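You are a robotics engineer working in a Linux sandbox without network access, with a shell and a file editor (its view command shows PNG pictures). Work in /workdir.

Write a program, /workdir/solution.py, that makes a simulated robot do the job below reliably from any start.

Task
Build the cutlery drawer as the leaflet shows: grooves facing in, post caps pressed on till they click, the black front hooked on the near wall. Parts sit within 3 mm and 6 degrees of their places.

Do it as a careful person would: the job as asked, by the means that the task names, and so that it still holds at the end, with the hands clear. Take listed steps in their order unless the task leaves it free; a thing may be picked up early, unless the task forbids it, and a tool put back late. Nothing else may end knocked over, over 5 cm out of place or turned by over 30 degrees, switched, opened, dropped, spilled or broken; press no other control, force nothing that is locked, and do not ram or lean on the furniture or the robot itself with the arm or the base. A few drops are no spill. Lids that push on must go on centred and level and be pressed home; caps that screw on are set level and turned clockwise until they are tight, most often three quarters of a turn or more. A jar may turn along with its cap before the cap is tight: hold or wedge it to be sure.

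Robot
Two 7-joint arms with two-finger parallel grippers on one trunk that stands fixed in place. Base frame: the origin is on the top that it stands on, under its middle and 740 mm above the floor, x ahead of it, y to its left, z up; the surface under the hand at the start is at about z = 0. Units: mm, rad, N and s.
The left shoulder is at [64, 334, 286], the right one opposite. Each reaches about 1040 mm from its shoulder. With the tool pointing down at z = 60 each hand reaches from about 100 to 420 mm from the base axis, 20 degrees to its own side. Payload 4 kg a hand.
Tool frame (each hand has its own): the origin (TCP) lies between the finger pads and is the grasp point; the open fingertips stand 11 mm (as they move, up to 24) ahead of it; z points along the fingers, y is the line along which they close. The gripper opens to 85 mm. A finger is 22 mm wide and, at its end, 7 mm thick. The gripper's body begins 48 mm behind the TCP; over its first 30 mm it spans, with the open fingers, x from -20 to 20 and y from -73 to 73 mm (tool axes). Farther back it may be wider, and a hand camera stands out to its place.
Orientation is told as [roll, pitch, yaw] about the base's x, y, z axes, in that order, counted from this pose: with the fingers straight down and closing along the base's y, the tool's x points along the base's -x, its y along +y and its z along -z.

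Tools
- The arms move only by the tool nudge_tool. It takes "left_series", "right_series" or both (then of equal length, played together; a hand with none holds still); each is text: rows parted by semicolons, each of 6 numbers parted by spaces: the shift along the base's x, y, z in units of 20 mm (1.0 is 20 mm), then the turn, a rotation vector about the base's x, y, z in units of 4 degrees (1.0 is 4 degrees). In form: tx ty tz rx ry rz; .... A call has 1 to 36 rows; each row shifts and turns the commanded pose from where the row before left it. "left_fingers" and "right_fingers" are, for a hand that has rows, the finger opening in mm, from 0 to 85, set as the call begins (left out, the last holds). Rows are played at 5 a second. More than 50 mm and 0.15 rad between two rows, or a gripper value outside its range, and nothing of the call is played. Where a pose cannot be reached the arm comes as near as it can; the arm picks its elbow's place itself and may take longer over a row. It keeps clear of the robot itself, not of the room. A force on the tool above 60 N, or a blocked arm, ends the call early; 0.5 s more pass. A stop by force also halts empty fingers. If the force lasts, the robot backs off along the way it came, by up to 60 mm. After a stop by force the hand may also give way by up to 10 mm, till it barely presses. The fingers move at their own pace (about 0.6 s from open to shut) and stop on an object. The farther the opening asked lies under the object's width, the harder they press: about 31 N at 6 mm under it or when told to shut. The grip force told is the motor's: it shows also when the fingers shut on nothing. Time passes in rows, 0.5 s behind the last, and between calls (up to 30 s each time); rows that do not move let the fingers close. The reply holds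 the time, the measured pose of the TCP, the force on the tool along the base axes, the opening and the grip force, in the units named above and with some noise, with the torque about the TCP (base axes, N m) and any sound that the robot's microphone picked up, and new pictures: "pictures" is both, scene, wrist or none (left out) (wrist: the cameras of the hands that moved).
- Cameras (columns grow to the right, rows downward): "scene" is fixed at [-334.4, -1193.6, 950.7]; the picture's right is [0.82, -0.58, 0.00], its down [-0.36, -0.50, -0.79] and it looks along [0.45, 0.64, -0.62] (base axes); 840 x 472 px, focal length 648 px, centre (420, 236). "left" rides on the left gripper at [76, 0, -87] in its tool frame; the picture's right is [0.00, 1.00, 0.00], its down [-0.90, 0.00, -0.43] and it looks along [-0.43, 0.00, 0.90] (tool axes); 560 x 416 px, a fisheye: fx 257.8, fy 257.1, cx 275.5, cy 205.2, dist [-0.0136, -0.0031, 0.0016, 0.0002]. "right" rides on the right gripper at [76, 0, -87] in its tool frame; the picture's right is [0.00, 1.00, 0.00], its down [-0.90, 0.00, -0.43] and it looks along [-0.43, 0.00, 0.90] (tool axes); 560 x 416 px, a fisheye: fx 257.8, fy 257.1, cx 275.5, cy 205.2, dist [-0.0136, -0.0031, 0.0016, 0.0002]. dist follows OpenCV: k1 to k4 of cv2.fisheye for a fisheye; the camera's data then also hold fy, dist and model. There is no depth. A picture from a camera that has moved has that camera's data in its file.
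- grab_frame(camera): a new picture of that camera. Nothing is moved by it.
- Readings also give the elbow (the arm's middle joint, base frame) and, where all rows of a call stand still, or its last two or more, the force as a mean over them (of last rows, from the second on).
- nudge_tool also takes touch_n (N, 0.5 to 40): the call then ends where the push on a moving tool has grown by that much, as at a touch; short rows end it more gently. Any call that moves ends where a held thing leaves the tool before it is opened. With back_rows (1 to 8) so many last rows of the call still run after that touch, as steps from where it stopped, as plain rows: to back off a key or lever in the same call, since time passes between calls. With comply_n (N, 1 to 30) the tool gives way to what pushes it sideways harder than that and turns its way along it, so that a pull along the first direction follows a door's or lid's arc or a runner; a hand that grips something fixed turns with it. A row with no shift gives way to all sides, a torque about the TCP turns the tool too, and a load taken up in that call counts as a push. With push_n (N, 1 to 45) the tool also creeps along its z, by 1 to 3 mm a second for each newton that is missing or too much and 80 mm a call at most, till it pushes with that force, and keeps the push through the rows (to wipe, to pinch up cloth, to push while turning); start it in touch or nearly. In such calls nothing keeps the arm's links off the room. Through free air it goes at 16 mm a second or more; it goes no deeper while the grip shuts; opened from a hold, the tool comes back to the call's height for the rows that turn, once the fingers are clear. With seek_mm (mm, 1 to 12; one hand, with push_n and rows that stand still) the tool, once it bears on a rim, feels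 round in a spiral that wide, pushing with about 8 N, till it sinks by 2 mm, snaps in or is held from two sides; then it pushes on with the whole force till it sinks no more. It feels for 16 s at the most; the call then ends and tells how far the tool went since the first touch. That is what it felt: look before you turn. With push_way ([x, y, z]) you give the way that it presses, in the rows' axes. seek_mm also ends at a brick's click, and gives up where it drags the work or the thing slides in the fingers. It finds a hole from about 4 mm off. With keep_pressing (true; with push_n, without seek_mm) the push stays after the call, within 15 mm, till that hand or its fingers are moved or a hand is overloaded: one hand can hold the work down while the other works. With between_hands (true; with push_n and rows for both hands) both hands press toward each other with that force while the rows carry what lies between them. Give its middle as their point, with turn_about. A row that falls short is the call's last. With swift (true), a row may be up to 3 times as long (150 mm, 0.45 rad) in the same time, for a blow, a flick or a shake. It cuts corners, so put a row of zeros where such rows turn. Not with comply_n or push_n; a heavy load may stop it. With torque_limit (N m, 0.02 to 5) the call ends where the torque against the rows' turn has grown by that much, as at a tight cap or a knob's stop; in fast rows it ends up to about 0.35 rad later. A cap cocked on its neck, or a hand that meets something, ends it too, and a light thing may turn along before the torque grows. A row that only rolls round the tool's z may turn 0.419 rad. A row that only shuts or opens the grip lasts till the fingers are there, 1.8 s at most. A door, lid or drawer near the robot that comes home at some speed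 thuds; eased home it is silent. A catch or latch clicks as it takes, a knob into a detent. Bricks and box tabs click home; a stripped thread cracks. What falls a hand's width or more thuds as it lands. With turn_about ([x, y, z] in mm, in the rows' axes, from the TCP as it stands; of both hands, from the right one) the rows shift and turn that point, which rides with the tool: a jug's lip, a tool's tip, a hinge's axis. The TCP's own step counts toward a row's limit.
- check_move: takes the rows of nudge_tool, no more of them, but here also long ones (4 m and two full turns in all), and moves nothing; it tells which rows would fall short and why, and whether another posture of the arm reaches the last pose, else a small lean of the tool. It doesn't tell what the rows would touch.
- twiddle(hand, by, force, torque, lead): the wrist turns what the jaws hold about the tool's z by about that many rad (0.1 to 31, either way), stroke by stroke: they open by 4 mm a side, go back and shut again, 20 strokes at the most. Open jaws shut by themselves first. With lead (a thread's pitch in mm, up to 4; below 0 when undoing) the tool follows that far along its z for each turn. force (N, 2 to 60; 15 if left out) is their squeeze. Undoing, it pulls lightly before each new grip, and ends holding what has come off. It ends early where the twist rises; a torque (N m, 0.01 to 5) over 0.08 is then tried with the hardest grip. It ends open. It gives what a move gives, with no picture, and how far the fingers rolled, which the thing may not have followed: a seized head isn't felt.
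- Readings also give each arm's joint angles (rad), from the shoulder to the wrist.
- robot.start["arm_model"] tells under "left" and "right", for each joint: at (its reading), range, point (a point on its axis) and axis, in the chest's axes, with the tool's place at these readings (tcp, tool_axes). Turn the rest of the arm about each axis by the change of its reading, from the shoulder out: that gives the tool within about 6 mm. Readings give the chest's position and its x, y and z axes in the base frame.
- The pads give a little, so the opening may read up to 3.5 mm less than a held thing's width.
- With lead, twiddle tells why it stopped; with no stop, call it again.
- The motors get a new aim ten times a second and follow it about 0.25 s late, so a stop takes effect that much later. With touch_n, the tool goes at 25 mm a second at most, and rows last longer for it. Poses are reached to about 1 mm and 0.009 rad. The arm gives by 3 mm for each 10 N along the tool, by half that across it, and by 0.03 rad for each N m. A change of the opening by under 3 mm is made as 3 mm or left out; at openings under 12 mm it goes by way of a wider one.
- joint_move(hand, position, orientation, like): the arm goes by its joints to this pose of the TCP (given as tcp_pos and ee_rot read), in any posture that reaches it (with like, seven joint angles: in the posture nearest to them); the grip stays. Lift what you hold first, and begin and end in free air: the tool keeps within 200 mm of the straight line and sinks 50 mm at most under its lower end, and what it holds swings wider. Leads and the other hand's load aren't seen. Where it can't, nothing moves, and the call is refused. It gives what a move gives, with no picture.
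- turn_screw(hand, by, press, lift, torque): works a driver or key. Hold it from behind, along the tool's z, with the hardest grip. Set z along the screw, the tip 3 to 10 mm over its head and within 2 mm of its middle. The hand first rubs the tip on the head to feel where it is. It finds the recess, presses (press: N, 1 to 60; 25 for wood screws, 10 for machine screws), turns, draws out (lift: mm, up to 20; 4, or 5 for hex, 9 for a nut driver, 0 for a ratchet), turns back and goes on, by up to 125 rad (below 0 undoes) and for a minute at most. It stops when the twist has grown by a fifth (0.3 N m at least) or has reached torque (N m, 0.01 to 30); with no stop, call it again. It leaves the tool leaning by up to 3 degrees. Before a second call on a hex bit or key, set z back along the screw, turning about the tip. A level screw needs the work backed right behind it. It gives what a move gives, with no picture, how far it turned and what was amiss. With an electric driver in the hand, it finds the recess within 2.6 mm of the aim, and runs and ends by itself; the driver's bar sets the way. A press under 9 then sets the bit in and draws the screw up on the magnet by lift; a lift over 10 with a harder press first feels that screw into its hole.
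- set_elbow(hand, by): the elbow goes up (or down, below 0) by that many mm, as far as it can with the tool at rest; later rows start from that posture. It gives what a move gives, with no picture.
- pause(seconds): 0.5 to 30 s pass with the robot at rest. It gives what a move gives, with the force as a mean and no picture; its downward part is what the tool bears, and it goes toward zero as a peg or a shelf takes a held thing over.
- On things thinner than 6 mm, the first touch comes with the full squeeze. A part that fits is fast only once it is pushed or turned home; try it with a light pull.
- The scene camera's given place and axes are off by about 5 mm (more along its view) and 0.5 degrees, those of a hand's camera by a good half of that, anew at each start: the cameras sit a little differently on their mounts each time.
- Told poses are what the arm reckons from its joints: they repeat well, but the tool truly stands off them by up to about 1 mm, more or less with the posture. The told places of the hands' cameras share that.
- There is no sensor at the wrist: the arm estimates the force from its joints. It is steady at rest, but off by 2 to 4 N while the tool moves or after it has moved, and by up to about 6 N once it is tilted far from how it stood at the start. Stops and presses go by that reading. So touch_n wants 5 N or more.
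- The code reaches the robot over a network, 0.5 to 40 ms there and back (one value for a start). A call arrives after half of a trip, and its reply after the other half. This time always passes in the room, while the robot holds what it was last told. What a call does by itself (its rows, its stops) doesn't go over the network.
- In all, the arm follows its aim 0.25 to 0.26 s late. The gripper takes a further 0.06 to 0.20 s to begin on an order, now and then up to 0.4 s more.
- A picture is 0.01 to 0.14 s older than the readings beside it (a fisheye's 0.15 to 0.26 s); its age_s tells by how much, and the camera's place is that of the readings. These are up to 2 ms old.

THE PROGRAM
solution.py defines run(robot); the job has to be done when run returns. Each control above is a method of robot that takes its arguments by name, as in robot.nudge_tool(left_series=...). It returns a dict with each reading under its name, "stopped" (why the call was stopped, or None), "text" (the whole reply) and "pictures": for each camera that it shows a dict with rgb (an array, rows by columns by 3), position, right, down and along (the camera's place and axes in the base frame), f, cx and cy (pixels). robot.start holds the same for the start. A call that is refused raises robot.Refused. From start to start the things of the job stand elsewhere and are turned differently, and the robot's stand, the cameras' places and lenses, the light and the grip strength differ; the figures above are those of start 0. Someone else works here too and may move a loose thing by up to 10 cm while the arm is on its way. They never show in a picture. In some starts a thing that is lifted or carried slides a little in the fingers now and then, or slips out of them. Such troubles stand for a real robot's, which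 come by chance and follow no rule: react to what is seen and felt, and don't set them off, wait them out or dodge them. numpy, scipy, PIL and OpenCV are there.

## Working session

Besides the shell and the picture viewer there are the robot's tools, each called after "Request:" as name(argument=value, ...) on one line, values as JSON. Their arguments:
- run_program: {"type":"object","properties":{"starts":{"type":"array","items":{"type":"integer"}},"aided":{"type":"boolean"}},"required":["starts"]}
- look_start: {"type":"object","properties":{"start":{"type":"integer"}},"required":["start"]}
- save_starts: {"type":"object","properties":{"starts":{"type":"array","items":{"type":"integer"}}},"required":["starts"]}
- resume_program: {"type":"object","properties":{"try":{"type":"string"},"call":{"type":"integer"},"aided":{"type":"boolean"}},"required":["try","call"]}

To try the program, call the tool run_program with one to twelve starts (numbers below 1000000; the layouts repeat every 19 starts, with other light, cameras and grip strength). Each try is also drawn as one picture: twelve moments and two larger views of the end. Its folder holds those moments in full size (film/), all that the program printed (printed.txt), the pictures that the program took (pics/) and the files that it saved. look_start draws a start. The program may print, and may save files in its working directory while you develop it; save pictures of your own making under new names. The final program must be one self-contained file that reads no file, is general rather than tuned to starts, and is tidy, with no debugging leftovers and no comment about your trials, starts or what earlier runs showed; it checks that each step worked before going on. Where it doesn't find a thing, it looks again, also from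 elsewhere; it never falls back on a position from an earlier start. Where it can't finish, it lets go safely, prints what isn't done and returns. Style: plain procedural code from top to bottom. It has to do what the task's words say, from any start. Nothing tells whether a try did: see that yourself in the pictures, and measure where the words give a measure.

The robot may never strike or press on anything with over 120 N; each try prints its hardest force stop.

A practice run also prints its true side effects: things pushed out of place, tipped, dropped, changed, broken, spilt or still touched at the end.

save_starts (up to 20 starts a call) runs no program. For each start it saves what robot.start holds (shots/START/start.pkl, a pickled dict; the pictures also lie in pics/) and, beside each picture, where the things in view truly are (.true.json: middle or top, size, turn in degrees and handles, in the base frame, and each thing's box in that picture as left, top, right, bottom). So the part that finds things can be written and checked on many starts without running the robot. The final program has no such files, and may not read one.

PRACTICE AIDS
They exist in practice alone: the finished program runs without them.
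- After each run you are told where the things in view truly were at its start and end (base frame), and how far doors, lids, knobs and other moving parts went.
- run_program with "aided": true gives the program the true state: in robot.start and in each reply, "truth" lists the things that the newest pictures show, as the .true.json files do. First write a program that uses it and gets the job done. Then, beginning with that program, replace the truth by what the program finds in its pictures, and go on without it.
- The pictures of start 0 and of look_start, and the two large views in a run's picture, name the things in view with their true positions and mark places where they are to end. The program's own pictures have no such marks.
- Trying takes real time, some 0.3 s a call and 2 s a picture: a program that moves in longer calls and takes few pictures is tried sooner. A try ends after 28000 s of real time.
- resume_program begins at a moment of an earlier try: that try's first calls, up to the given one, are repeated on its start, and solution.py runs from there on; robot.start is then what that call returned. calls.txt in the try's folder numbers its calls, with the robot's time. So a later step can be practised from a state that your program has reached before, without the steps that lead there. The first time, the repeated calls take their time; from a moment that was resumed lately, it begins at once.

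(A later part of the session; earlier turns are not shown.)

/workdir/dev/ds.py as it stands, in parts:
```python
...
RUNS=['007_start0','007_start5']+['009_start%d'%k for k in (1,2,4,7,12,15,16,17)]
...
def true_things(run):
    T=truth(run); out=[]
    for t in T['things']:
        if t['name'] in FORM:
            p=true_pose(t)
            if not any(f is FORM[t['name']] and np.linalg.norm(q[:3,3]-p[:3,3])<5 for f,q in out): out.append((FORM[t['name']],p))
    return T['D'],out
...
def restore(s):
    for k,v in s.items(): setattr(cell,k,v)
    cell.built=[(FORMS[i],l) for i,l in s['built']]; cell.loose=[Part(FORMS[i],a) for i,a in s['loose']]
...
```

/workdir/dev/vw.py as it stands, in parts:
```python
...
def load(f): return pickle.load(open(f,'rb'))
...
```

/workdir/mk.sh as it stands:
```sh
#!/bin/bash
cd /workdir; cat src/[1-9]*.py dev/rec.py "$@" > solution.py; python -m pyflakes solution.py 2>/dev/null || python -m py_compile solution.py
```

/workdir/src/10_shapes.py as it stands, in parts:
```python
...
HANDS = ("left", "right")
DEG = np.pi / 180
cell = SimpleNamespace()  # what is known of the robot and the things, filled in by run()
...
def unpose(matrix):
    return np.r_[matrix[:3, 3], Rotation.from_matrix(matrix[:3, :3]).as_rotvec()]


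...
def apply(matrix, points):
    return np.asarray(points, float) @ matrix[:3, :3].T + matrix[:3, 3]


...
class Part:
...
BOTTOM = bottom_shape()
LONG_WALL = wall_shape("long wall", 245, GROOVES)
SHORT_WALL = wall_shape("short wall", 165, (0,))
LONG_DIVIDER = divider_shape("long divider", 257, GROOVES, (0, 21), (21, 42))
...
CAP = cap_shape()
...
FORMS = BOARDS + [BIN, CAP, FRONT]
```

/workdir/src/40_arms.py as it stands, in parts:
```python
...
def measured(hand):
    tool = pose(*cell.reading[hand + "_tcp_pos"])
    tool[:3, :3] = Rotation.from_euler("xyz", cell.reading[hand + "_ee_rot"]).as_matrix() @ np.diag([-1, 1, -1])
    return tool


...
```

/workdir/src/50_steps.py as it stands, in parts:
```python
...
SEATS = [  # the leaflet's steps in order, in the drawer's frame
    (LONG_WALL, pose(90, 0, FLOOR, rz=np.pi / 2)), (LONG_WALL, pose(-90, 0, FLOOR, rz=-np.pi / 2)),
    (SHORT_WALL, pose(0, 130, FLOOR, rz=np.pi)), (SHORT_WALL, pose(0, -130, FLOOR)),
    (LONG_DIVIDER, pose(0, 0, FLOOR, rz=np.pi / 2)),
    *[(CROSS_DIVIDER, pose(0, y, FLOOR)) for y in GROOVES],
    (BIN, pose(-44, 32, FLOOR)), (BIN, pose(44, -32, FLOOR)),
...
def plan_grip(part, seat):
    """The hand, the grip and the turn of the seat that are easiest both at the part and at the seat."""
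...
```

```bash
cd /workdir && cat src/30_search.py src/40_arms.py
```

```text
# ---------------------------------------------------------------- finding things in pictures

def level_grid(origin, counts, step):
    """Points on the level plane around the origin; rows run along its x."""
    x, y = np.meshgrid(*[(np.arange(n) - (n - 1) / 2) * step for n in counts], indexing="ij")
    return apply(origin, np.stack([x, y, 0 * x], -1))


def spot_drawer(view):
    """The score and pose of the best white plate of the drawer's size with darker bench all round."""
    white = view.rgb.min(2) / np.percentile(view.rgb.min(2), 97)
    best = (-1.0, None)
    for yaw in np.arange(-42, 43, 3) * DEG:
        points = level_grid(pose(*view.tool[:2, 3], FLOOR, rz=yaw), (150, 220), 4.0)
        shown = visible(view, points.reshape(-1, 3)).reshape(150, 220)
        plan = np.where(shown, np.minimum(sample(white, project(view, points)), 0.8), 0.4)
        sides = [np.roll(strip, side * (half - 1), axis) - np.roll(strip, side * (half + 2), axis)
                 for axis, half, strip in ((0, 25, cv2.blur(plan, (51, 3))), (1, 35, cv2.blur(plan, (3, 31))))
                 for side in (-1, 1)]
        score = np.min(sides, 0) + np.mean(sides, 0)
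        peak = np.unravel_index(score.argmax(), score.shape)
        if score[peak] > best[0]:
            best = score[peak], pose(*points[peak][:2], rz=yaw)
    return best


def plan_of(colour, views, points):
    """How much the points have this colour, judged most by the views from straight above."""
    total, weights = 0.4e-6, 1e-6  # what no view shows stays undecided
    for view in views:
        ray = view.camera[:3, 3] - points
        distance = np.linalg.norm(ray, axis=-1)
        weight = (ray[..., 2] / distance) ** 4 * (200 / distance) ** 2
        weight[weight < 0.004] = 0
        weight[weight > 0] *= visible(view, points[weight > 0])
        total, weights = total + weight * sample(likeness(view, colour), project(view, points)), weights + weight
    return (total / weights).astype(np.float32)


def top_pattern(form, yaw, step):
    """Weights that sum a plan over the form's top face, less its border and what is beyond a board's ends."""
    length, width = form.size[:2] / 2
    count = int((length + 26) / step) * 2 + 1
    x, y, _ = np.abs(level_grid(pose(rz=-yaw), (count, count), step)).transpose(2, 0, 1)
    outside = np.hypot(x, y) - length if form is CAP else np.maximum(x - length, y - width)
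    if form is BIN:
        outside = np.abs(outside + 1.5) - 1.5
    areas = [(1, np.clip(0.5 - outside / step, 0, 1)), (-1, (outside > 2) & (outside < 7))]
    if length > 5 * width:
        areas.append((-0.8, (np.abs(x - length - 14) < 10) & (y < width)))
    return sum(weight * area / area.sum() for weight, area in areas)


def spot(form, views, origin, extent, step=2.0):
    """What looks like the form in an area around the origin, each with its score."""
    points = level_grid(at_height(origin, form.size[2] + 2), [int(e / step) for e in extent], step)
    plan = plan_of(form.colour, views, points)
    yaws = [0.0] if form is CAP else np.linspace(0, np.pi, 2 * int(form.size[0] / 4), endpoint=False)
    best, best_yaw = np.full(plan.shape, -1.0), np.zeros(plan.shape)
    for yaw in yaws:
        score = cv2.filter2D(plan, -1, top_pattern(form, yaw, step), borderType=cv2.BORDER_CONSTANT)
        best_yaw[score > best] = yaw
        best = np.maximum(best, score)
    peaks = (best >= cv2.dilate(best, np.ones((9, 9)))) & (best > 0.25)
    return [Part(form, pose(*point[:2], 2, rz=heading(origin) + yaw), score)
            for score, point, yaw in zip(best[peaks], points[peaks], best_yaw[peaks])]


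def leaflet_edge(views):
    """For places along the drawer's y, how far behind its middle the white of the leaflets begins."""
    points = level_grid(at_height(cell.drawer @ pose(165), 0), (20, 330), 4.0)
    white = cv2.blur(plan_of("white", views, points), (9, 1)) > 0.35
    first = np.where(white.any(0), white.argmax(0), len(white))
    return apply(np.linalg.inv(cell.drawer), points[0])[:, 1], minimum_filter1d(125 + 4 * first, 41)


def assembly(drawer):
    """The bottom and all that is built on it, as shapes and poses."""
    return [(BOTTOM, drawer)] + [(form, drawer @ local) for form, local in cell.built]


def scenery(but=None):
    return assembly(cell.drawer) + [(part.form, part.at) for part in cell.loose if part is not but]


def overlaps(part, form, at):
    """Whether the part, seen from above, covers some of another thing."""
    length, width = part.form.size[:2] / 2
    points = apply(between(at, part.at), box_points([(-length, length, -width, width, 0, 0)], 4))
    return (np.abs(points[:, :2]) < form.size[:2] / 2 - 3 * (form is CAP)).all(1).any()


def take_stock(views, wanted, origin, extent):
    """Adds the likeliest loose parts in an area to the stock, one for each of the wanted forms."""
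    wanted = list(wanted)
    finds = [part for form in FORMS if form in wanted for part in spot(form, views, origin, extent)]
    for part in sorted(finds, key=lambda part: -part.score):
        taken = [(BOTTOM, cell.drawer)] + [(other.form, other.at) for other in cell.loose]
        if part.form in wanted and not any(overlaps(part, *other) for other in taken):
            wanted.remove(part.form)
            cell.loose.append(part)
            measure(part, sorted(views, key=lambda view: np.linalg.norm(view.camera[:3, 3] - part.at[:3, 3]))[:2])


def outline_found(form, edges, found):
    """How well the outline of the form's top was found, 0 to 1."""
    top = edges[:, 0, 2] > form.size[2] - 0.1
    ends = top & (np.abs(edges[:, 0, 0]) > form.size[0] / 2 - 0.6)
    shares = [found[part].sum() / (part.sum() + 1) for part in (top, top if form is CAP else ends)]
    return np.sqrt(shares[0] * shares[1])


def grooves_seen(form, at, views):
    """How much darker a wall's top is at its grooves than across from them."""
    marks = np.array([[(x + dx, y, form.size[2]) for x in form.cuts for dx in (-1.5, 0, 1.5)] for y in (3.2, -3.2)])
    darker = 0.0
    for view in views:
        points = apply(at, marks)
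        shown = visible(view, points[0]) & visible(view, points[1])
        light = np.log(sample(view.rgb[..., 1], project(view, points)) + 5)
        darker += ((light[1] - light[0]) * shown).mean()
    return darker


def measure(part, views):
    """Fits a standing part to the views and finds which way it faces. Returns how well it fits."""
    form, others, fits = part.form, scenery(part), []
    turns = (0, np.pi) if form is FRONT or form.cuts else (0,)
    for turn, foot in itertools.product(turns, (0,) if form in (BIN, CAP) else (0, RACK)):
        start = at_height(part.at, foot) @ pose(rz=turn)
        values, edges, found = settle(
            lambda v: [(view, form, start @ pose(*v[:3], rz=v[3]), others) for view in views],
            np.zeros(4), (5, 5, 0.7, 0 if form is CAP else 0.06), (8, 5, 3, 2, 1.5))
        at, quality = start @ pose(*values[:3], rz=values[3]), outline_found(form, edges, found)
        right_way = not form.cuts or grooves_seen(form, at, views) > 0
        fits.append((right_way + quality + 2 * found.sum() / (len(found) + 1), quality, at))
    _, quality, part.at = max(fits, key=lambda fit: fit[0])
    return quality


def find_near(part, view):
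    """Finds a part again in a close view. Returns whether it is there."""
    others = [(other.form, other.at) for other in cell.loose if other is not part] + [(BOTTOM, cell.drawer)]
    finds = [find for find in spot(part.form, [view], part.at, part.form.size[:2] + 200)
             if not any(overlaps(find, *other) for other in others)]
    before = part.at
    for find in sorted(finds, key=lambda find: np.linalg.norm(find.at[:2, 3] - before[:2, 3]) / 300 - find.score)[:3]:
        part.at = find.at
        quality = measure(part, [view])
        trace("near", find.score, quality)
        if quality > (0.4 if part.form is CAP else 0.55):
            return True
    part.at = before
    return False


# ---------------------------------------------------------------- what the arms can reach

UPPER_ARM, FOREARM, WRIST = 421.0, 314.0, 309.0
CAMERA = np.array([76.0, 0.0, -87.0])  # in the tool's frame
HIGH = 330.0  # a height of the TCP that clears all that stands on the bench


def posture(hand, tool):
    """Elbow, wrist, the wrist's bend and the last joint's angle, with the elbow up."""
    shoulder, along = cell.shoulder[hand], tool[:3, 2]
    wrist = tool[:3, 3] - WRIST * along
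    span = np.linalg.norm(wrist - shoulder)
    out = (wrist - shoulder) / span
    cosine = np.clip((UPPER_ARM ** 2 + span ** 2 - FOREARM ** 2) / (2 * UPPER_ARM * span), -1, 1)
    elbow = shoulder + UPPER_ARM * (out * cosine + unit((0, 0, 1) - out * out[2]) * np.sqrt(1 - cosine ** 2))
    forearm = unit(wrist - elbow) @ tool[:3, :3]
    return elbow, wrist, np.arccos(forearm[2]), np.arctan2(forearm[1], forearm[0])


def box_points(boxes, spacing):
    grids = [np.meshgrid(*[np.linspace(box[k], box[k + 1], int((box[k + 1] - box[k]) / spacing) + 2)
                           for k in (0, 2, 4)]) for box in boxes]
    return np.concatenate([np.stack(grid, -1).reshape(-1, 3) for grid in grids])


def hand_points(width):
    """Points of the fingers, their links, the gripper, its camera and the wrist."""
    lead, half = finger_lead(width), width / 2
    fingers = box_points([(-11, 11, half, half + 7, lead - 30, lead)], 6)
    links = box_points([(-18, 18, half, half + 22, lead - 58, lead - 40),
                        (-20, 20, 25, 60 + width / 7, -90, -48)], 14)
    body = box_points([(-36, 36, -36, 36, -300, -70), (55, 98, -22, 22, -125, -76),
                       (40, 82, -45, 45, -200, -155)], 24)
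    return np.concatenate([fingers, fingers * (1, -1, 1), links, links * (1, -1, 1), body])


def strain(hand, tool, points):
    """0 for an easy pose, more towards the arm's limits, and infinite where the arm cannot
    take it or would bring the points (in the tool's frame) near the robot or the leaflets."""
    elbow, wrist, bend, twist = posture(hand, tool)
    span = np.linalg.norm(wrist - cell.shoulder[hand])
    if not (252 < span < 727 and 0.25 < bend < 1.9):
        return np.inf
    points = apply(tool, points)
    forearm = np.linspace(elbow, wrist, 6)
    for other, shoulder in cell.shoulder.items():
        room = np.where(points[:, 2] < 120, 54, 66 if other == hand else 80)
        if (np.linalg.norm(points[:, :2] - shoulder[:2], axis=1) < room).any():
            return np.inf
    if (np.linalg.norm(points[:, :2], axis=1) < 55).any() or (np.linalg.norm(forearm[:, :2], axis=1) < 100).any():
        return np.inf  # the mast between the arms
    if cell.drawer is not None:
        local = apply(np.linalg.inv(cell.drawer), points)
        room = np.interp(local[:, 1], *cell.leaflets) + np.minimum(0.45 * local[:, 2], 60)
        if ((local[:, 2] < 285) & (local[:, 0] > room)).any():
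            return np.inf  # the leaflets that stand behind the drawer
    return max(0, 285 - span) / 30 + max(0, span - 600) / 100 + max(0, abs(twist) - 2.3) * 3


def easy(hand, tool, points):
    """The strain of a pose to stop at: the last joint must be off its stop there."""
    return strain(hand, tool, points) if abs(posture(hand, tool)[3]) < 2.8 else np.inf


def yaw_and_lean(tool):
    """Splits the tool's orientation into a turn about the vertical and a lean from it."""
    x, y, z, w = Rotation.from_matrix(tool[:3, :3] @ DOWN[:3, :3]).as_quat()
    yaw = 2 * np.arctan2(z, w)
    return yaw, unpose(pose(rz=-yaw) @ tool @ DOWN)[3:]


def leg(start, end, turns):
    """Poses on the straight way to the end, one for each row, with so many extra full turns."""
    (yaw, lean), (end_yaw, end_lean) = yaw_and_lean(start), yaw_and_lean(end)
    turn = wrap(end_yaw - yaw) + 2 * np.pi * turns
    shift = end[:3, 3] - start[:3, 3]
    rows = int(max(np.linalg.norm(shift) / 42, np.hypot(turn, np.linalg.norm(end_lean - lean)) / 0.13)) + 1
    return [pose(*(start[:3, 3] + t * shift), rz=yaw + t * turn) @ pose(0, 0, 0, *(lean + t * (end_lean - lean))) @ DOWN
            for t in np.arange(1, rows + 1) / rows]


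def route(hand, stops, points):
    """A way through the stops that keeps clear and keeps the last joint in range, or None."""
    way = [cell.aim[hand]]
    joint = cell.reading[hand + "_joint angles"][6] * cell.twist_sign[hand]
    for stop in stops:
        for turns in (0, 1, -1):
            poses = leg(way[-1], stop, turns)
            twists = np.unwrap([posture(hand, p)[3] for p in [way[-1]] + poses])
            twists += 2 * np.pi * np.round((joint - twists[0]) / (2 * np.pi))
            if np.abs(twists[1:]).max() < max(2.95, abs(twists[0]) + 0.02):
                break
        else:
            return None
        if not all(np.isfinite(strain(hand, p, points)) for p in poses[:-1]):
            return None
        way, joint = way + poses, twists[-1]
    return way[1:]


# ---------------------------------------------------------------- moving

def note(reply):
    cell.reading.update({key: value for key, value in reply.items() if key != "pictures"})
    return reply


def measured(hand):
    tool = pose(*cell.reading[hand + "_tcp_pos"])
    tool[:3, :3] = Rotation.from_euler("xyz", cell.reading[hand + "_ee_rot"]).as_matrix() @ np.diag([-1, 1, -1])
    return tool


def opening(hand):
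    return cell.reading[hand + "_width"]


def play(hand, poses, fingers=None, **options):
    """Moves the hand's aim through the poses. Returns why it was stopped, or None."""
    if fingers is not None:
        options[hand + "_fingers"] = float(fingers)
    for first in range(0, len(poses), 36):
        way = [cell.aim[hand]] + list(poses[first:first + 36])
        rows = [np.r_[(b[:3, 3] - a[:3, 3]) / 20, unpose(b @ np.linalg.inv(a))[3:] / (4 * DEG)]
                for a, b in zip(way, way[1:])]
        options[hand + "_series"] = "; ".join(" ".join("%.5f" % value for value in row) for row in rows)
        stopped = note(cell.robot.nudge_tool(**options))["stopped"]
        cell.aim[hand] = way[-1]
        if stopped:
            cell.aim[hand] = measured(hand)
            return stopped
    return None


def anchor(hand):
    """In free air: brings the reckoned aim to within the arm's smallest step of where the hand is."""
    tool, limit = measured(hand), np.repeat([0.35, 0.003], 3)
    cell.aim[hand] = tool @ pose(*np.clip(unpose(between(tool, cell.aim[hand])), -limit, limit))


def steps(start, end, length):
    """Poses on a short straight way, so many mm apart."""
    change = unpose(between(start, end))
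    count = int(max(np.linalg.norm(change[:3]) / length, np.linalg.norm(change[3:]) / 0.1)) + 1
    return [start @ pose(*(change * k / count)) for k in range(1, count + 1)]


def glide(hand, tool, length=25.0, fingers=None, **options):
    return play(hand, steps(cell.aim[hand], tool, length), fingers, **options)


def park_pose(hand):
    side = np.sign(cell.shoulder[hand][1])
    return pose(*(cell.shoulder[hand][:2] + (180, 270 * side)), HIGH, rz=side) @ DOWN


def detours(hand, tool, points):
    """Stops on the way to a pose: up, across and down; first straight and low, then round and high."""
    here, base = cell.aim[hand], cell.shoulder[hand][:2]
    level = 100 - min(apply(p, points)[:, 2].min() - p[2, 3] for p in (here, tool))
    outward = unit((here[:2, 3] + tool[:2, 3]) / 2 - base)
    hubs = [] if cell.drawer is None else [cell.drawer[:2, 3]]
    for height in (level, level + 70, max(HIGH, level + 205)):
        start, end = (at_height(p, max(p[2, 3], height)) for p in (here, tool))
        for hub in [None] + hubs + [base + 330 * outward, base + 480 * outward]:
            turn = [] if hub is None else [pose(*(hub - p[:2, 3])) @ p for p in (start, end)]
            stops = [start] + turn + [end, tool]
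            yield [b for a, b in zip([here] + stops, stops) if np.abs(a - b).max() > 1e-6] or [tool]


def travel(hand, tool, load=None, fingers=None):
    """Takes the hand, with the points of its load, through free air to a pose."""
    other = HANDS[hand == "left"]
    if not cell.parked[other]:
        cell.parked[hand] = True
        park(other)
    points = hand_points(opening(hand) if fingers is None else max(opening(hand), fingers))
    if load is not None:
        points = np.concatenate([points, load])
    way = next(filter(None, (route(hand, stops, points) for stops in detours(hand, tool, points))), None)
    if way is None:
        raise Trouble("the %s hand finds no clear way" % hand)
    cell.parked[hand] = False
    stopped = play(hand, way, fingers)
    miss = unpose(between(tool, measured(hand)))
    anchor(hand)
    if stopped or np.linalg.norm(miss[:3]) > 5 or np.linalg.norm(miss[3:]) > 0.04:
        raise Trouble("the %s hand did not get there (%s)" % (hand, stopped or "it fell short"))


def park(hand):
    travel(hand, park_pose(hand))
    cell.parked[hand] = True


def look(hand):
    """A picture from the hand's camera, with the hand at rest."""
    reply = note(cell.robot.nudge_tool(**{hand + "_series": "0 0 0 0 0 0"}, pictures="wrist"))
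    return make_view(hand, reply["pictures"][hand], measured(hand), opening(hand))


def wake(robot):
    """Takes in the robot's state and lifts both hands clear."""
    model = robot.start["arm_model"]
    cell.robot, cell.reading, cell.drawer, cell.leaflets = robot, {}, None, ([0], [125])
    note(robot.start)
    chest = np.array(robot.start["chest position"])
    cell.shoulder = {h: chest + (*model[h]["point"][0][:2], model[h]["point"][1][2]) for h in HANDS}
    cell.twist_sign = {h: -np.sign(np.dot(model[h]["axis"][6], model[h]["tool_axes"][2])) for h in HANDS}
    cell.mount = {h: np.eye(4) for h in HANDS}
    cell.aim = {h: measured(h) for h in HANDS}
    cell.parked = {h: True for h in HANDS}
    for hand in HANDS:
        glide(hand, at_height(cell.aim[hand], max(HIGH, cell.aim[hand][2, 3])))
```

```bash
cd /workdir && cat dev/rec.py dev/lg.sh dev/ed.py dev/ds.py dev/vw.py; ls runs | tail -30
```

```text
# ======== development harness (not part of the final program) ========
import pickle as _pk, time as _tm, os as _os, re as _re
_make_view = make_view
_N = [0]
def _state():
    return dict(mount=dict(cell.mount), drawer=cell.drawer, white=dict(getattr(cell, 'white', {})), aim=dict(cell.aim), parked=dict(cell.parked),
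                built=[(FORMS.index(f), l) for f, l in getattr(cell, 'built', [])], loose=[(FORMS.index(p.form), p.at) for p in getattr(cell, 'loose', [])],
                leaflets=cell.leaflets, shoulder=cell.shoulder, twist_sign=cell.twist_sign)
def make_view(hand, picture, tool, width):
    _N[0] += 1
    ok, png = cv2.imencode('.png', np.asarray(picture['rgb']))
    import sys
    f = sys._getframe(2)
    _pk.dump(dict(hand=hand, picture={**{k: v for k, v in picture.items() if k != 'rgb'}, 'png': png}, tool=tool, width=width,
                  mount=cell.mount[hand], drawer=cell.drawer, tag=f.f_code.co_name, t=cell.reading['time_s'], state=_state(),
                  held=f.f_locals.get('held'), end=f.f_locals.get('end'), form=getattr(f.f_locals.get('form'), 'name', None)), open('v%03d.pkl' % _N[0], 'wb'))
    log('  view', _N[0], f.f_code.co_name)
    v = _make_view(hand, picture, tool, width); v.n = _N[0]
    return v
_LOG = open('log.txt', 'w')
def log(*a): print(*a, file=_LOG); _LOG.flush()
def trace(*a): log('#', *[round(float(x), 2) if isinstance(x, (float, np.floating)) else x for x in a])
np.set_printoptions(suppress=True, linewidth=200)
_play = play
def play(hand, poses, fingers=None, **options):
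    want = poses[-1]
    r = _play(hand, poses, fingers, **options)
    m = measured(hand); R = cell.reading
    extra = [l for l in R['text'].split('\n') if l.strip() and not l.startswith(('left', 'right', 'time', 'chest'))]
    log('  %5.1f' % R['time_s'], hand[0], len(poses), 'to', np.round(want[:3, 3], 1), 'err', np.round(m[:3, 3] - want[:3, 3], 1), np.round(unpose(m @ np.linalg.inv(want))[3:] / DEG, 1),
        'F', R[hand + '_ft_force'], 'M', R[hand + '_moment'], 'w', R[hand + '_width'], options or '', [e[:130] for e in extra] or '')
    return r
_fit_part = fit_part
def fit_part(form, seat):
    log('=====', len(cell.built), form.name, cell.reading['time_s'])
    _pk.dump(_state(), open('s%02d.pkl' % len(cell.built), 'wb'))
    return _fit_part(form, seat)
#!/bin/bash
# usage: lg.sh run [from-regex]
sed -n "/${2:-=====}/,\$p" /workdir/runs/$1/log.txt | cut -c1-${3:-230}
def rep(f,old,new,cnt=1):
    p='/workdir/src/'+f if not f.startswith('/') else p0(f); s=open(p).read()
    assert s.count(old)>=1,('not found',f,old[:60])
    assert cnt==0 or s.count(old)==cnt,('ambiguous',f,old[:60],s.count(old))
    open(p,'w').write(s.replace(old,new))
def p0(f): return f
def between_rep(f,a,b,new):
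    p='/workdir/src/'+f; s=open(p).read(); i=s.index(a); j=s.index(b,i+1) if b else len(s)
    open(p,'w').write(s[:i]+new+s[j:])
S,V,F,A,T='10_shapes.py','20_vision.py','30_search.py','40_arms.py','50_steps.py'
# offline dataset access
import sys,pickle,glob,os,time
sys.path.insert(0,'/workdir/dev')
for f in sorted(glob.glob('/workdir/src/[1-9]*.py')): exec(compile(open(f).read(),f,'exec'))
from vw import save,up,grid,gam
cell.mount={h:np.eye(4) for h in HANDS}; cell.drawer=None
def loadv(f,mount=None):
    d=pickle.load(open(f,'rb')); p=dict(d['picture']); p['rgb']=cv2.imdecode(p['png'],cv2.IMREAD_COLOR)
    if mount=='saved': cell.mount[d['hand']]=d['mount']
    v=make_view(d['hand'],p,d['tool'],d['width']); v.tag=d['tag']; v.u8=p['rgb']; v.file=f; v.d=d; v.n=int(f[-7:-4]); return v
def views(run,mount=None): return [loadv(f,mount) for f in sorted(glob.glob(f'/workdir/runs/{run}/v[0-9]*.pkl'))]
def truth(run): return pickle.load(open(f'/workdir/runs/{run}/truth.pkl','rb'))
RUNS=['007_start0','007_start5']+['009_start%d'%k for k in (1,2,4,7,12,15,16,17)]
FORM={'long drawer wall':LONG_WALL,'short drawer wall':SHORT_WALL,'long divider':LONG_DIVIDER,'cross divider':CROSS_DIVIDER,'drawer bin':BIN,'post cap':CAP,'hook-on drawer front':FRONT}
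def true_pose(t):
    f=FORM[t['name']]; c=t['centre']; z=t['foot_top_z'][0]; y=t['yaw']*DEG
    if f is BIN: return pose(c[0],c[1],z,rz=y+np.pi/2)
    if f is FRONT: return pose(c[0],c[1],z,rz=y)@pose(0,3.5)
    if f in (LONG_WALL,SHORT_WALL): return pose(c[0],c[1],z,rz=y+np.pi)
    return pose(c[0],c[1],z,rz=y)
def true_things(run):
    T=truth(run); out=[]
    for t in T['things']:
        if t['name'] in FORM:
            p=true_pose(t)
            if not any(f is FORM[t['name']] and np.linalg.norm(q[:3,3]-p[:3,3])<5 for f,q in out): out.append((FORM[t['name']],p))
    return T['D'],out
def calviews(run):
    M=pickle.load(open('/workdir/dev/mounts.pkl','rb'))
    for h in HANDS: cell.mount[h]=M[run,h]
    return views(run)
def draw(v,things,s=2,crop=None,g=0.7,others=None):
    im=gam(up(v.u8,s),g).copy()
    for f,at in things:
        e=edges_in_view(v,f,at,[o for o in (things if others is None else others) if o[1] is not at])
        for u in project(v,apply(at,e[:,0])): cv2.circle(im,(int(round((u[0]+.5)*s-.5)),int(round((u[1]+.5)*s-.5))),0 if s<3 else 1,(255,0,255),-1)
    if crop: im=im[crop[1]*s:crop[3]*s,crop[0]*s:crop[2]*s]
    return im
def setwhite(V,D):
    cell.white={}
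    for h in HANDS:
        v=[v for v in V if v.hand==h and v.tag=='cal'][0]
        P=apply(D,box_points([(-70,70,-110,110,12.2,12.3)],10)); ok=visible(v,P)
        cell.white[h]=np.median(sample(v.rgb,project(v,P[ok])),0)
WANT=[LONG_WALL]*2+[SHORT_WALL]*2+[LONG_DIVIDER]+[CROSS_DIVIDER]*3+[BIN]*2+[CAP]*4+[FRONT]
np.set_printoptions(suppress=True, linewidth=200)
def trace(*a): print('#',*[round(float(x), 2) if isinstance(x, (float, np.floating)) else x for x in a])
def restore(s):
    for k,v in s.items(): setattr(cell,k,v)
    cell.built=[(FORMS[i],l) for i,l in s['built']]; cell.loose=[Part(FORMS[i],a) for i,a in s['loose']]
def getv(run,n):
    v=loadv(f'/workdir/runs/{run}/v%03d.pkl'%n,'saved'); restore(v.d['state']); return v
def surveyviews(run):
    restore(pickle.load(open(f'/workdir/runs/{run}/s00.pkl','rb')))
    return [v for v in (loadv(f) for f in sorted(glob.glob(f'/workdir/runs/{run}/v[0-9]*.pkl'))[:19]) if v.tag=='look_over' and not v.d['state']['loose']]
import sys,pickle,cv2,numpy as np,glob,os
def load(f): return pickle.load(open(f,'rb'))
def rays(pic,uv):
    uv=np.asarray(uv,float)
    x=(uv[...,0]-pic['cx'])/pic['f']; y=(uv[...,1]-pic['cy'])/pic.get('fy',pic['f'])
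    if 'dist' in pic:
        k=pic['dist']; td=np.hypot(x,y); t=td.copy()
        for _ in range(8): t=td/(1+k[0]*t**2+k[1]*t**4+k[2]*t**6+k[3]*t**8)
        s=np.sin(t)/np.maximum(td,1e-9); d=np.stack([x*s,y*s,np.cos(t)],-1)
    else: d=np.stack([x,y,np.ones_like(x)],-1)
    return d@np.array([pic['right'],pic['down'],pic['along']])
def proj(pic,P):
    c=(np.asarray(P,float)-pic['position'])@np.array([pic['right'],pic['down'],pic['along']]).T
    if 'dist' in pic:
        k=pic['dist']; r=np.hypot(c[...,0],c[...,1]); t=np.arctan2(r,c[...,2])
        s=t*(1+k[0]*t**2+k[1]*t**4+k[2]*t**6+k[3]*t**8)/np.maximum(r,1e-9)
        return np.stack([c[...,0]*s*pic['f']+pic['cx'],c[...,1]*s*pic['fy']+pic['cy']],-1)
    return np.stack([c[...,0]/c[...,2]*pic['f']+pic['cx'],c[...,1]/c[...,2]*pic['f']+pic['cy']],-1)
def plane(pic,o,eu,ev,w,h,res):
    u,v=np.meshgrid(np.arange(int(w/res))*res,np.arange(int(h/res))*res)
    P=np.array(o,float)+u[...,None]*np.array(eu,float)+v[...,None]*np.array(ev,float)
    m=proj(pic,P).astype(np.float32)
    return cv2.remap(np.ascontiguousarray(pic['rgb']),m[...,0],m[...,1],cv2.INTER_CUBIC)
def save(name,im): cv2.imwrite('/workdir/pics/'+name+'.png',np.ascontiguousarray(im[...,::-1]))
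def up(im,s): return cv2.resize(im,None,fx=s,fy=s,interpolation=cv2.INTER_CUBIC)
def grid(ims,n):
    h=max(i.shape[0] for i in ims); w=max(i.shape[1] for i in ims)
    G=np.zeros((h*((len(ims)+n-1)//n),w*n,3),np.uint8)
    for k,i in enumerate(ims): G[(k//n)*h:(k//n)*h+i.shape[0],(k%n)*w:(k%n)*w+i.shape[1]]=i
    return G
def gam(im,g=0.6): return (255*(im/255.)**g).astype(np.uint8)
def top(pic,cx,cy,z,wx,wy,res,tick=10,g=0.75):
    """rows = +x, columns = +y"""
    im=gam(plane(pic,[cx-wx/2,cy-wy/2,z],[0,1,0],[1,0,0],wy,wx,res),g).copy()
    if tick:
        for k in range(-40,41):
            a=int(round((wy/2+k*tick)/res)); b=int(round((wx/2+k*tick)/res))
            c=(255,0,0) if k==0 else (255,255,0)
            cv2.line(im,(a,0),(a,8 if k%5 else 16),c,1); cv2.line(im,(0,b),(8 if k%5 else 16,b),c,1)
            for j in range(-40,41):
                cv2.circle(im,(a,int(round((wx/2+j*tick)/res))),1,(255,0,0) if j==0 and k==0 else (0,255,255),-1)
    return im
def side(pic,c,eu,w,h,res,tick=5,g=0.6):
    eu=np.array(eu,float); o=np.array(c,float)-eu*w/2+np.array([0,0,h/2])
    im=gam(plane(pic,o,eu,[0,0,-1],w,h,res),g).copy()
    for k in range(-40,41):
        for j in range(-40,41):
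            cv2.circle(im,(int(round((w/2+k*tick)/res)),int(round((h/2+j*tick)/res))),1,(255,0,0) if j==0 or k==0 else (0,255,255),-1)
    return im
002_start1
003_start0
004_start3
005_start3
006_start1
007_start0
007_start5
008_start1
009_start1
009_start12
009_start15
009_start16
009_start17
009_start2
009_start4
009_start7
010_start0
010_start1
010_start16
011_start0
011_start1
011_start16
```

View /workdir/start0/pics/000_scene.png

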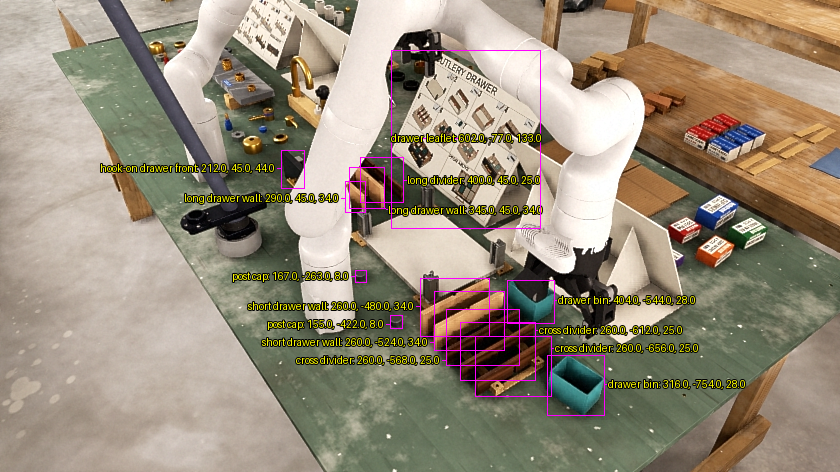

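```bash
cd /workdir && ls runs/011_start0 | head -20; cat runs/011_start0/printed.txt | head; grep -n "truth" dev/*.py | head; sed -n 1,30p runs/011_start0/calls.txt | cut -c1-200
```

```text
calls.txt
film
film.png
log.txt
pics
printed.txt
s00.pkl
s01.pkl
s02.pkl
s03.pkl
s04.pkl
s05.pkl
s06.pkl
s07.pkl
s08.pkl
s09.pkl
s10.pkl
s11.pkl
s12.pkl
s13.pkl
Not done: the grip failed
dev/ds.py:12:def truth(run): return pickle.load(open(f'/workdir/runs/{run}/truth.pkl','rb'))
dev/ds.py:22:    T=truth(run); out=[]
dev/x4.py:3:    tr=robot.start['truth']
dev/x4.py:28:    for t in robot.start['truth']+robot.grab_frame(camera='scene')['truth']: th[(t['name'],tuple(t['centre']))]=t
dev/x4.py:29:    _pk.dump(dict(D=D,things=list(th.values())),open('truth.pkl','wb'))
1 1.2 s nudge_tool
2 2.2 s nudge_tool
3 7.9 s nudge_tool
4 7.9 s grab_frame
5 13.7 s nudge_tool
6 13.7 s grab_frame
7 17.4 s nudge_tool
8 20.6 s nudge_tool
9 20.7 s grab_frame
10 22.4 s nudge_tool
11 22.4 s grab_frame
12 24.2 s nudge_tool
13 24.2 s grab_frame
14 27.5 s nudge_tool
15 27.6 s grab_frame
16 30.9 s nudge_tool
17 30.9 s grab_frame
18 34.3 s nudge_tool
19 34.3 s grab_frame
20 37.6 s nudge_tool
21 37.6 s grab_frame
22 43.0 s nudge_tool
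23 48.3 s nudge_tool
24 48.4 s grab_frame
25 51.7 s nudge_tool
26 51.7 s grab_frame
27 55.1 s nudge_tool
28 55.1 s grab_frame
29 58.4 s nudge_tool
30 58.4 s grab_frame
```

```bash
cd /workdir && cat > dev/rec.py <<'EOF'


# ======== development harness (not part of the final program) ========
import pickle as _pk, time as _tm, os as _os, re as _re, sys as _sys
_make_view = make_view
_N = [0]
def _load():
    l = getattr(cell, 'load', None)
    return l and {**vars(l), 'form': FORMS.index(l.form)}
def _state():
    return dict(mount=dict(cell.mount), drawer=cell.drawer, white=dict(getattr(cell, 'white', {})), aim=dict(cell.aim), parked=dict(cell.parked),
                built=[(FORMS.index(f), l) for f, l in getattr(cell, 'built', [])], loose=[(FORMS.index(p.form), p.at) for p in getattr(cell, 'loose', [])],
                leaflets=cell.leaflets, shoulder=cell.shoulder, twist_sign=cell.twist_sign, load=_load())
_TN = {'long wall': 'long drawer wall', 'short wall': 'short drawer wall', 'long divider': 'long divider', 'cross divider': 'cross divider', 'bin': 'drawer bin', 'post cap': 'post cap', 'front': 'hook-on drawer front'}
def make_view(hand, picture, tool, width):
    _N[0] += 1
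    ok, png = cv2.imencode('.png', np.asarray(picture['rgb']))
    f = _sys._getframe(2)
    truth = cell.reading.get('truth')
    _pk.dump(dict(hand=hand, picture={**{k: v for k, v in picture.items() if k != 'rgb'}, 'png': png}, tool=tool, width=width,
                  mount=cell.mount[hand], drawer=cell.drawer, tag=f.f_code.co_name, t=cell.reading['time_s'], state=_state(), truth=truth), open('v%03d.pkl' % _N[0], 'wb'))
    note_ = ''
    l = getattr(cell, 'load', None)
    if truth and l:
        c = apply(tool @ l.held, (0, 0, l.form.size[2] / 2))
        near = [t for t in truth if t.get('name') == _TN[l.form.name] and 'centre' in t]
        if near:
            t = min(near, key=lambda t: np.linalg.norm(np.array(t['centre']) - c))
            note_ = 'true-est %s tilt %s foot %s' % (np.round((np.array(t['centre']) - c) @ (tool @ l.held)[:3, :3], 1), t.get('tilt'), t.get('foot_top_z'))
    log('  view', _N[0], f.f_code.co_name, note_)
    v = _make_view(hand, picture, tool, width); v.n = _N[0]
    return v
_LOG = open('log.txt', 'w')
def log(*a): print(*a, file=_LOG); _LOG.flush()
def trace(*a): log('#', *[round(float(x), 2) if isinstance(x, (float, np.floating)) else x for x in a])
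np.set_printoptions(suppress=True, linewidth=200)
_play = play
def play(hand, poses, fingers=None, **options):
    want = poses[-1]
    r = _play(hand, poses, fingers, **options)
    m = measured(hand); R = cell.reading
    extra = [l for l in R['text'].split('\n') if l.strip() and not l.startswith(('left', 'right', 'time', 'chest', 'truth'))]
    log('  %5.1f' % R['time_s'], hand[0], len(poses), 'to', np.round(want[:3, 3], 1), 'err', np.round(m[:3, 3] - want[:3, 3], 1), np.round(unpose(m @ np.linalg.inv(want))[3:] / DEG, 1),
        'F', R[hand + '_ft_force'], 'M', R[hand + '_moment'], 'w', R[hand + '_width'], options or '', [e[:200] for e in extra[:4]] or '')
    return r
_fit_part = fit_part
def fit_part(form, seat):
    log('=====', len(cell.built), form.name, cell.reading['time_s'], 'cpu', round(_tm.process_time()))
    _pk.dump(_state(), open('s%02d.pkl' % len(cell.built), 'wb'))
    try:
        return _fit_part(form, seat)
    except Trouble as e:
        log('# TROUBLE', e); raise
EOF
python - <<'EOF'
s=open('/workdir/dev/ds.py').read()
s=s.replace("""cell.loose=[Part(FORMS[i],a) for i,a in s['loose']]
""","""cell.loose=[Part(FORMS[i],a) for i,a in s['loose']]
    cell.load=s.get('load') and SimpleNamespace(**{**s['load'],'form':FORMS[s['load']['form']]})
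""")
open('/workdir/dev/ds.py','w').write(s)
EOF
./mk.sh
cat > /tmp/t1.py <<'EOF'
exec(open('/workdir/dev/ds.py').read())
import copy
st=pickle.load(open('/workdir/runs/011_start0/s00.pkl','rb'))
for run in RUNS:
    restore(st)
    D,things=true_things(run)
    cell.drawer=D; cell.leaflets=([0],[125]); cell.loose=[Part(f,a) for f,a in things]; cell.built=[]
    out=[]; t0=time.time()
    for form,seat in SEATS:
        parts=[p for p in cell.loose if p.form is form]
        if not parts: out.append('none'); cell.built.append((form,seat)); continue
        part=min(parts,key=lambda part: np.linalg.norm(part.at[:2, 3] - (cell.drawer @ seat)[:2, 3]))
        try:
            h,g,t=plan_grip(part,seat)
            tl=np.arcsin(g[0,2]*np.sign(g[0,0]) if form is not CAP else np.hypot(g[0,2],g[1,2]))/DEG
            out.append('%s%d/%d'%(h[0],round(g[0,3]*np.sign(g[0,0])),round(-tl)))
            cell.parked={k:k!=h for k in HANDS}
        except Trouble as e: out.append('FAIL%s'%np.round(part.at[:2,3])); t=seat
        cell.loose.remove(part); cell.built.append((form,t))
    print(run,' '.join(out),round(time.time()-t0))
EOF
python /tmp/t1.py
```

```text
007_start0 r0/0 l0/0 r-4/5 r-6/0 r0/0 r21/9 r21/9 r21/9 r0/0 r0/0 l0/0 r7/-24 l0/0 l7/-16 l0/0 1
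007_start5 l0/0 l2/5 l-6/0 l-6/0 l0/0 l21/9 l21/9 l21/9 FAIL[ 14. 123.] l0/0 r3/-16 r0/0 r2/-5 r0/0 l4/9 1
009_start1 l0/0 l0/0 l-6/0 l-6/0 l0/0 l21/9 l21/9 l21/9 r0/0 l0/0 l2/-16 r0/0 r0/0 r0/0 l0/0 2
009_start2 r0/0 l0/0 r-4/5 r-6/0 r0/0 r21/9 r21/9 r21/9 r0/0 r0/0 l0/0 r5/-24 l0/0 l5/-16 l0/0 1
009_start4 l0/0 l0/0 l-6/0 l-6/0 l0/0 l21/9 l21/9 l21/9 l0/0 l0/0 l0/-16 l0/0 r0/0 r0/0 l0/0 2
009_start7 r0/0 l0/0 r-4/5 r-6/0 r0/0 r21/9 r21/9 r21/9 r0/0 r0/0 l0/0 r0/-24 l0/0 l3/-16 l0/0 1
009_start12 l0/0 l0/0 l-6/0 l-6/0 l0/0 l21/9 l21/9 l21/9 l0/0 r0/0 l6/-16 l0/0 r0/0 r0/0 l0/0 2
009_start15 r0/0 l0/0 r-4/5 r-6/0 r0/0 r21/9 r21/9 r21/9 r0/0 r0/0 l0/0 FAIL[ 167. -315.] l0/0 l-6/-16 l0/0 1
009_start16 FAIL[505. 517.] l0/0 l-6/0 l-6/0 l0/0 l21/9 l21/9 l21/9 l0/0 r0/0 r-2/-16 r0/0 r0/0 r0/0 l0/0 2
009_start17 l0/0 l0/0 l-6/0 l-6/0 l0/0 l21/9 l21/9 l21/9 r0/0 r0/0 r-6/-16 r0/0 r0/0 r0/0 l0/0 2
```

Request:
run_program(starts=[0,1], aided=true)

```text
start 0: the program ran to its end; ended at 442 s after 206 calls; force stops 0; side effects: dr bin is still touched; picture: runs/012_start0/film.png
truly, at the start (base frame, mm): long drawer wall middle [290.0, 45.0, 34.0], turned -90.0 degrees; short drawer wall middle [260.0, -480.0, 34.0], turned 180.0 degrees; drawer bin middle [404.0, -544.0, 28.0], turned 1.0 degrees; long drawer wall middle [345.0, 45.0, 34.0], turned -90.0 degrees; short drawer wall middle [260.0, -524.0, 34.0], turned 180.0 degrees; drawer bin middle [316.0, -754.0, 28.0], turned -170.0 degrees; long divider middle [400.0, 45.0, 25.0], turned -90.0 degrees; cross divider middle [260.0, -568.0, 25.0], turned 0.0 degrees; cross divider middle [260.0, -612.0, 25.0], turned 0.0 degrees; cross divider middle [260.0, -656.0, 25.0], turned 0.0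 degrees; hook-on drawer front middle [212.0, 45.0, 44.0], turned -90.0 degrees; post cap middle [183.0, -135.0, 8.0], turned -37.0 degrees; post cap middle [167.0, -263.0, 8.0], turned -142.0 degrees; post cap middle [129.0, -199.0, 8.0], turned -96.0 degrees; post cap middle [155.0, -422.0, 8.0], turned -99.0 degrees; drawer leaflet middle [602.0, -77.0, 133.0], turned -91.0 degrees
truly, at the end (base frame, mm): long drawer wall middle [251.0, -280.0, 42.0], turned 90.0 degrees; short drawer wall middle [342.0, -150.0, 42.0], turned 0.0 degrees; drawer bin middle [307.0, -248.0, 60.0], turned 90.0 degrees; long drawer wall middle [431.0, -281.0, 42.0], turned -90.0 degrees; short drawer wall middle [342.0, -410.0, 42.0], turned 180.0 degrees; drawer bin middle [316.0, -754.0, 28.0], turned -170.0 degrees; long divider middle [342.0, -281.0, 33.0], turned -90.0 degrees; cross divider middle [342.0, -345.0, 33.0], turned 0.0 degrees; cross divider middle [342.0, -280.0, 33.0], turned 0.0 degrees; cross divider middle [342.0, -216.0, 33.0], turned 0.0 degrees; hook-on drawer front middle [212.0, 45.0, 44.0], turned -90.0 degrees; post cap middle [183.0, -135.0, 8.0], turned -37.0 degrees; post cap middle [167.0, -263.0, 8.0], turned -142.0 degrees; post cap middle [129.0, -199.0, 8.0], turned -96.0 degrees; post cap middle [155.0, -422.0, 8.0], turned -99.0 degrees; drawer bottom middle [341.0, -280.0, 40.0], turned -90.0 degrees
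Not done: the bin does not go all the way down

start 1: the program ran to its end; ended at 360 s after 173 calls; force stops 0; side effects: dr cross is still touched; picture: runs/012_start1/film.png
truly, at the start (base frame, mm): long drawer wall middle [340.0, 495.0, 34.0], turned -90.0 degrees; short drawer wall middle [310.0, -30.0, 34.0], turned 180.0 degrees; drawer bin middle [274.0, -301.0, 28.0], turned 138.0 degrees; long drawer wall middle [395.0, 495.0, 34.0], turned -90.0 degrees; short drawer wall middle [310.0, -74.0, 34.0], turned 180.0 degrees; drawer bin middle [441.0, -242.0, 28.0], turned 180.0 degrees; long divider middle [450.0, 495.0, 25.0], turned -90.0 degrees; cross divider middle [310.0, -118.0, 25.0], turned 0.0 degrees; cross divider middle [310.0, -162.0, 25.0], turned 0.0 degrees; cross divider middle [310.0, -206.0, 25.0], turned 0.0 degrees; hook-on drawer front middle [262.0, 495.0, 44.0], turned -90.0 degrees; post cap middle [219.0, 272.0, 8.0], turned -124.0 degrees; post cap middle [186.0, 219.0, 8.0], turned -121.0 degrees; post cap middle [162.0, 147.0, 8.0], turned 109.0 degrees; post cap middle [223.0, 170.0, 8.0], turned 23.0 degrees; drawer bottom middle [390.0, 170.0, 40.0], turned -90.0 degrees
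truly, at the end (base frame, mm): long drawer wall middle [300.0, 169.0, 42.0], turned 90.0 degrees; short drawer wall middle [391.0, 300.0, 42.0], turned 0.0 degrees; drawer bin middle [274.0, -301.0, 28.0], turned 138.0 degrees; long drawer wall middle [481.0, 170.0, 42.0], turned -90.0 degrees; short drawer wall middle [390.0, 39.0, 42.0], turned 180.0 degrees; drawer bin middle [441.0, -242.0, 28.0], turned 180.0 degrees; long divider middle [390.0, 169.0, 33.0], turned -90.0 degrees; cross divider middle [390.0, 105.0, 33.0], turned 0.0 degrees; cross divider middle [398.0, 169.0, 63.0], turned -179.0 degrees; cross divider middle [310.0, -206.0, 25.0], turned 0.0 degrees; hook-on drawer front middle [262.0, 495.0, 44.0], turned -90.0 degrees; post cap middle [219.0, 272.0, 8.0], turned -124.0 degrees; post cap middle [186.0, 219.0, 8.0], turned -121.0 degrees; post cap middle [162.0, 147.0, 8.0], turned 109.0 degrees; post cap middle [223.0, 170.0, 8.0], turned 23.0 degrees; drawer bottom middle [390.0, 170.0, 40.0], turned -90.0 degrees
Not done: the cross divider does not go all the way down
```

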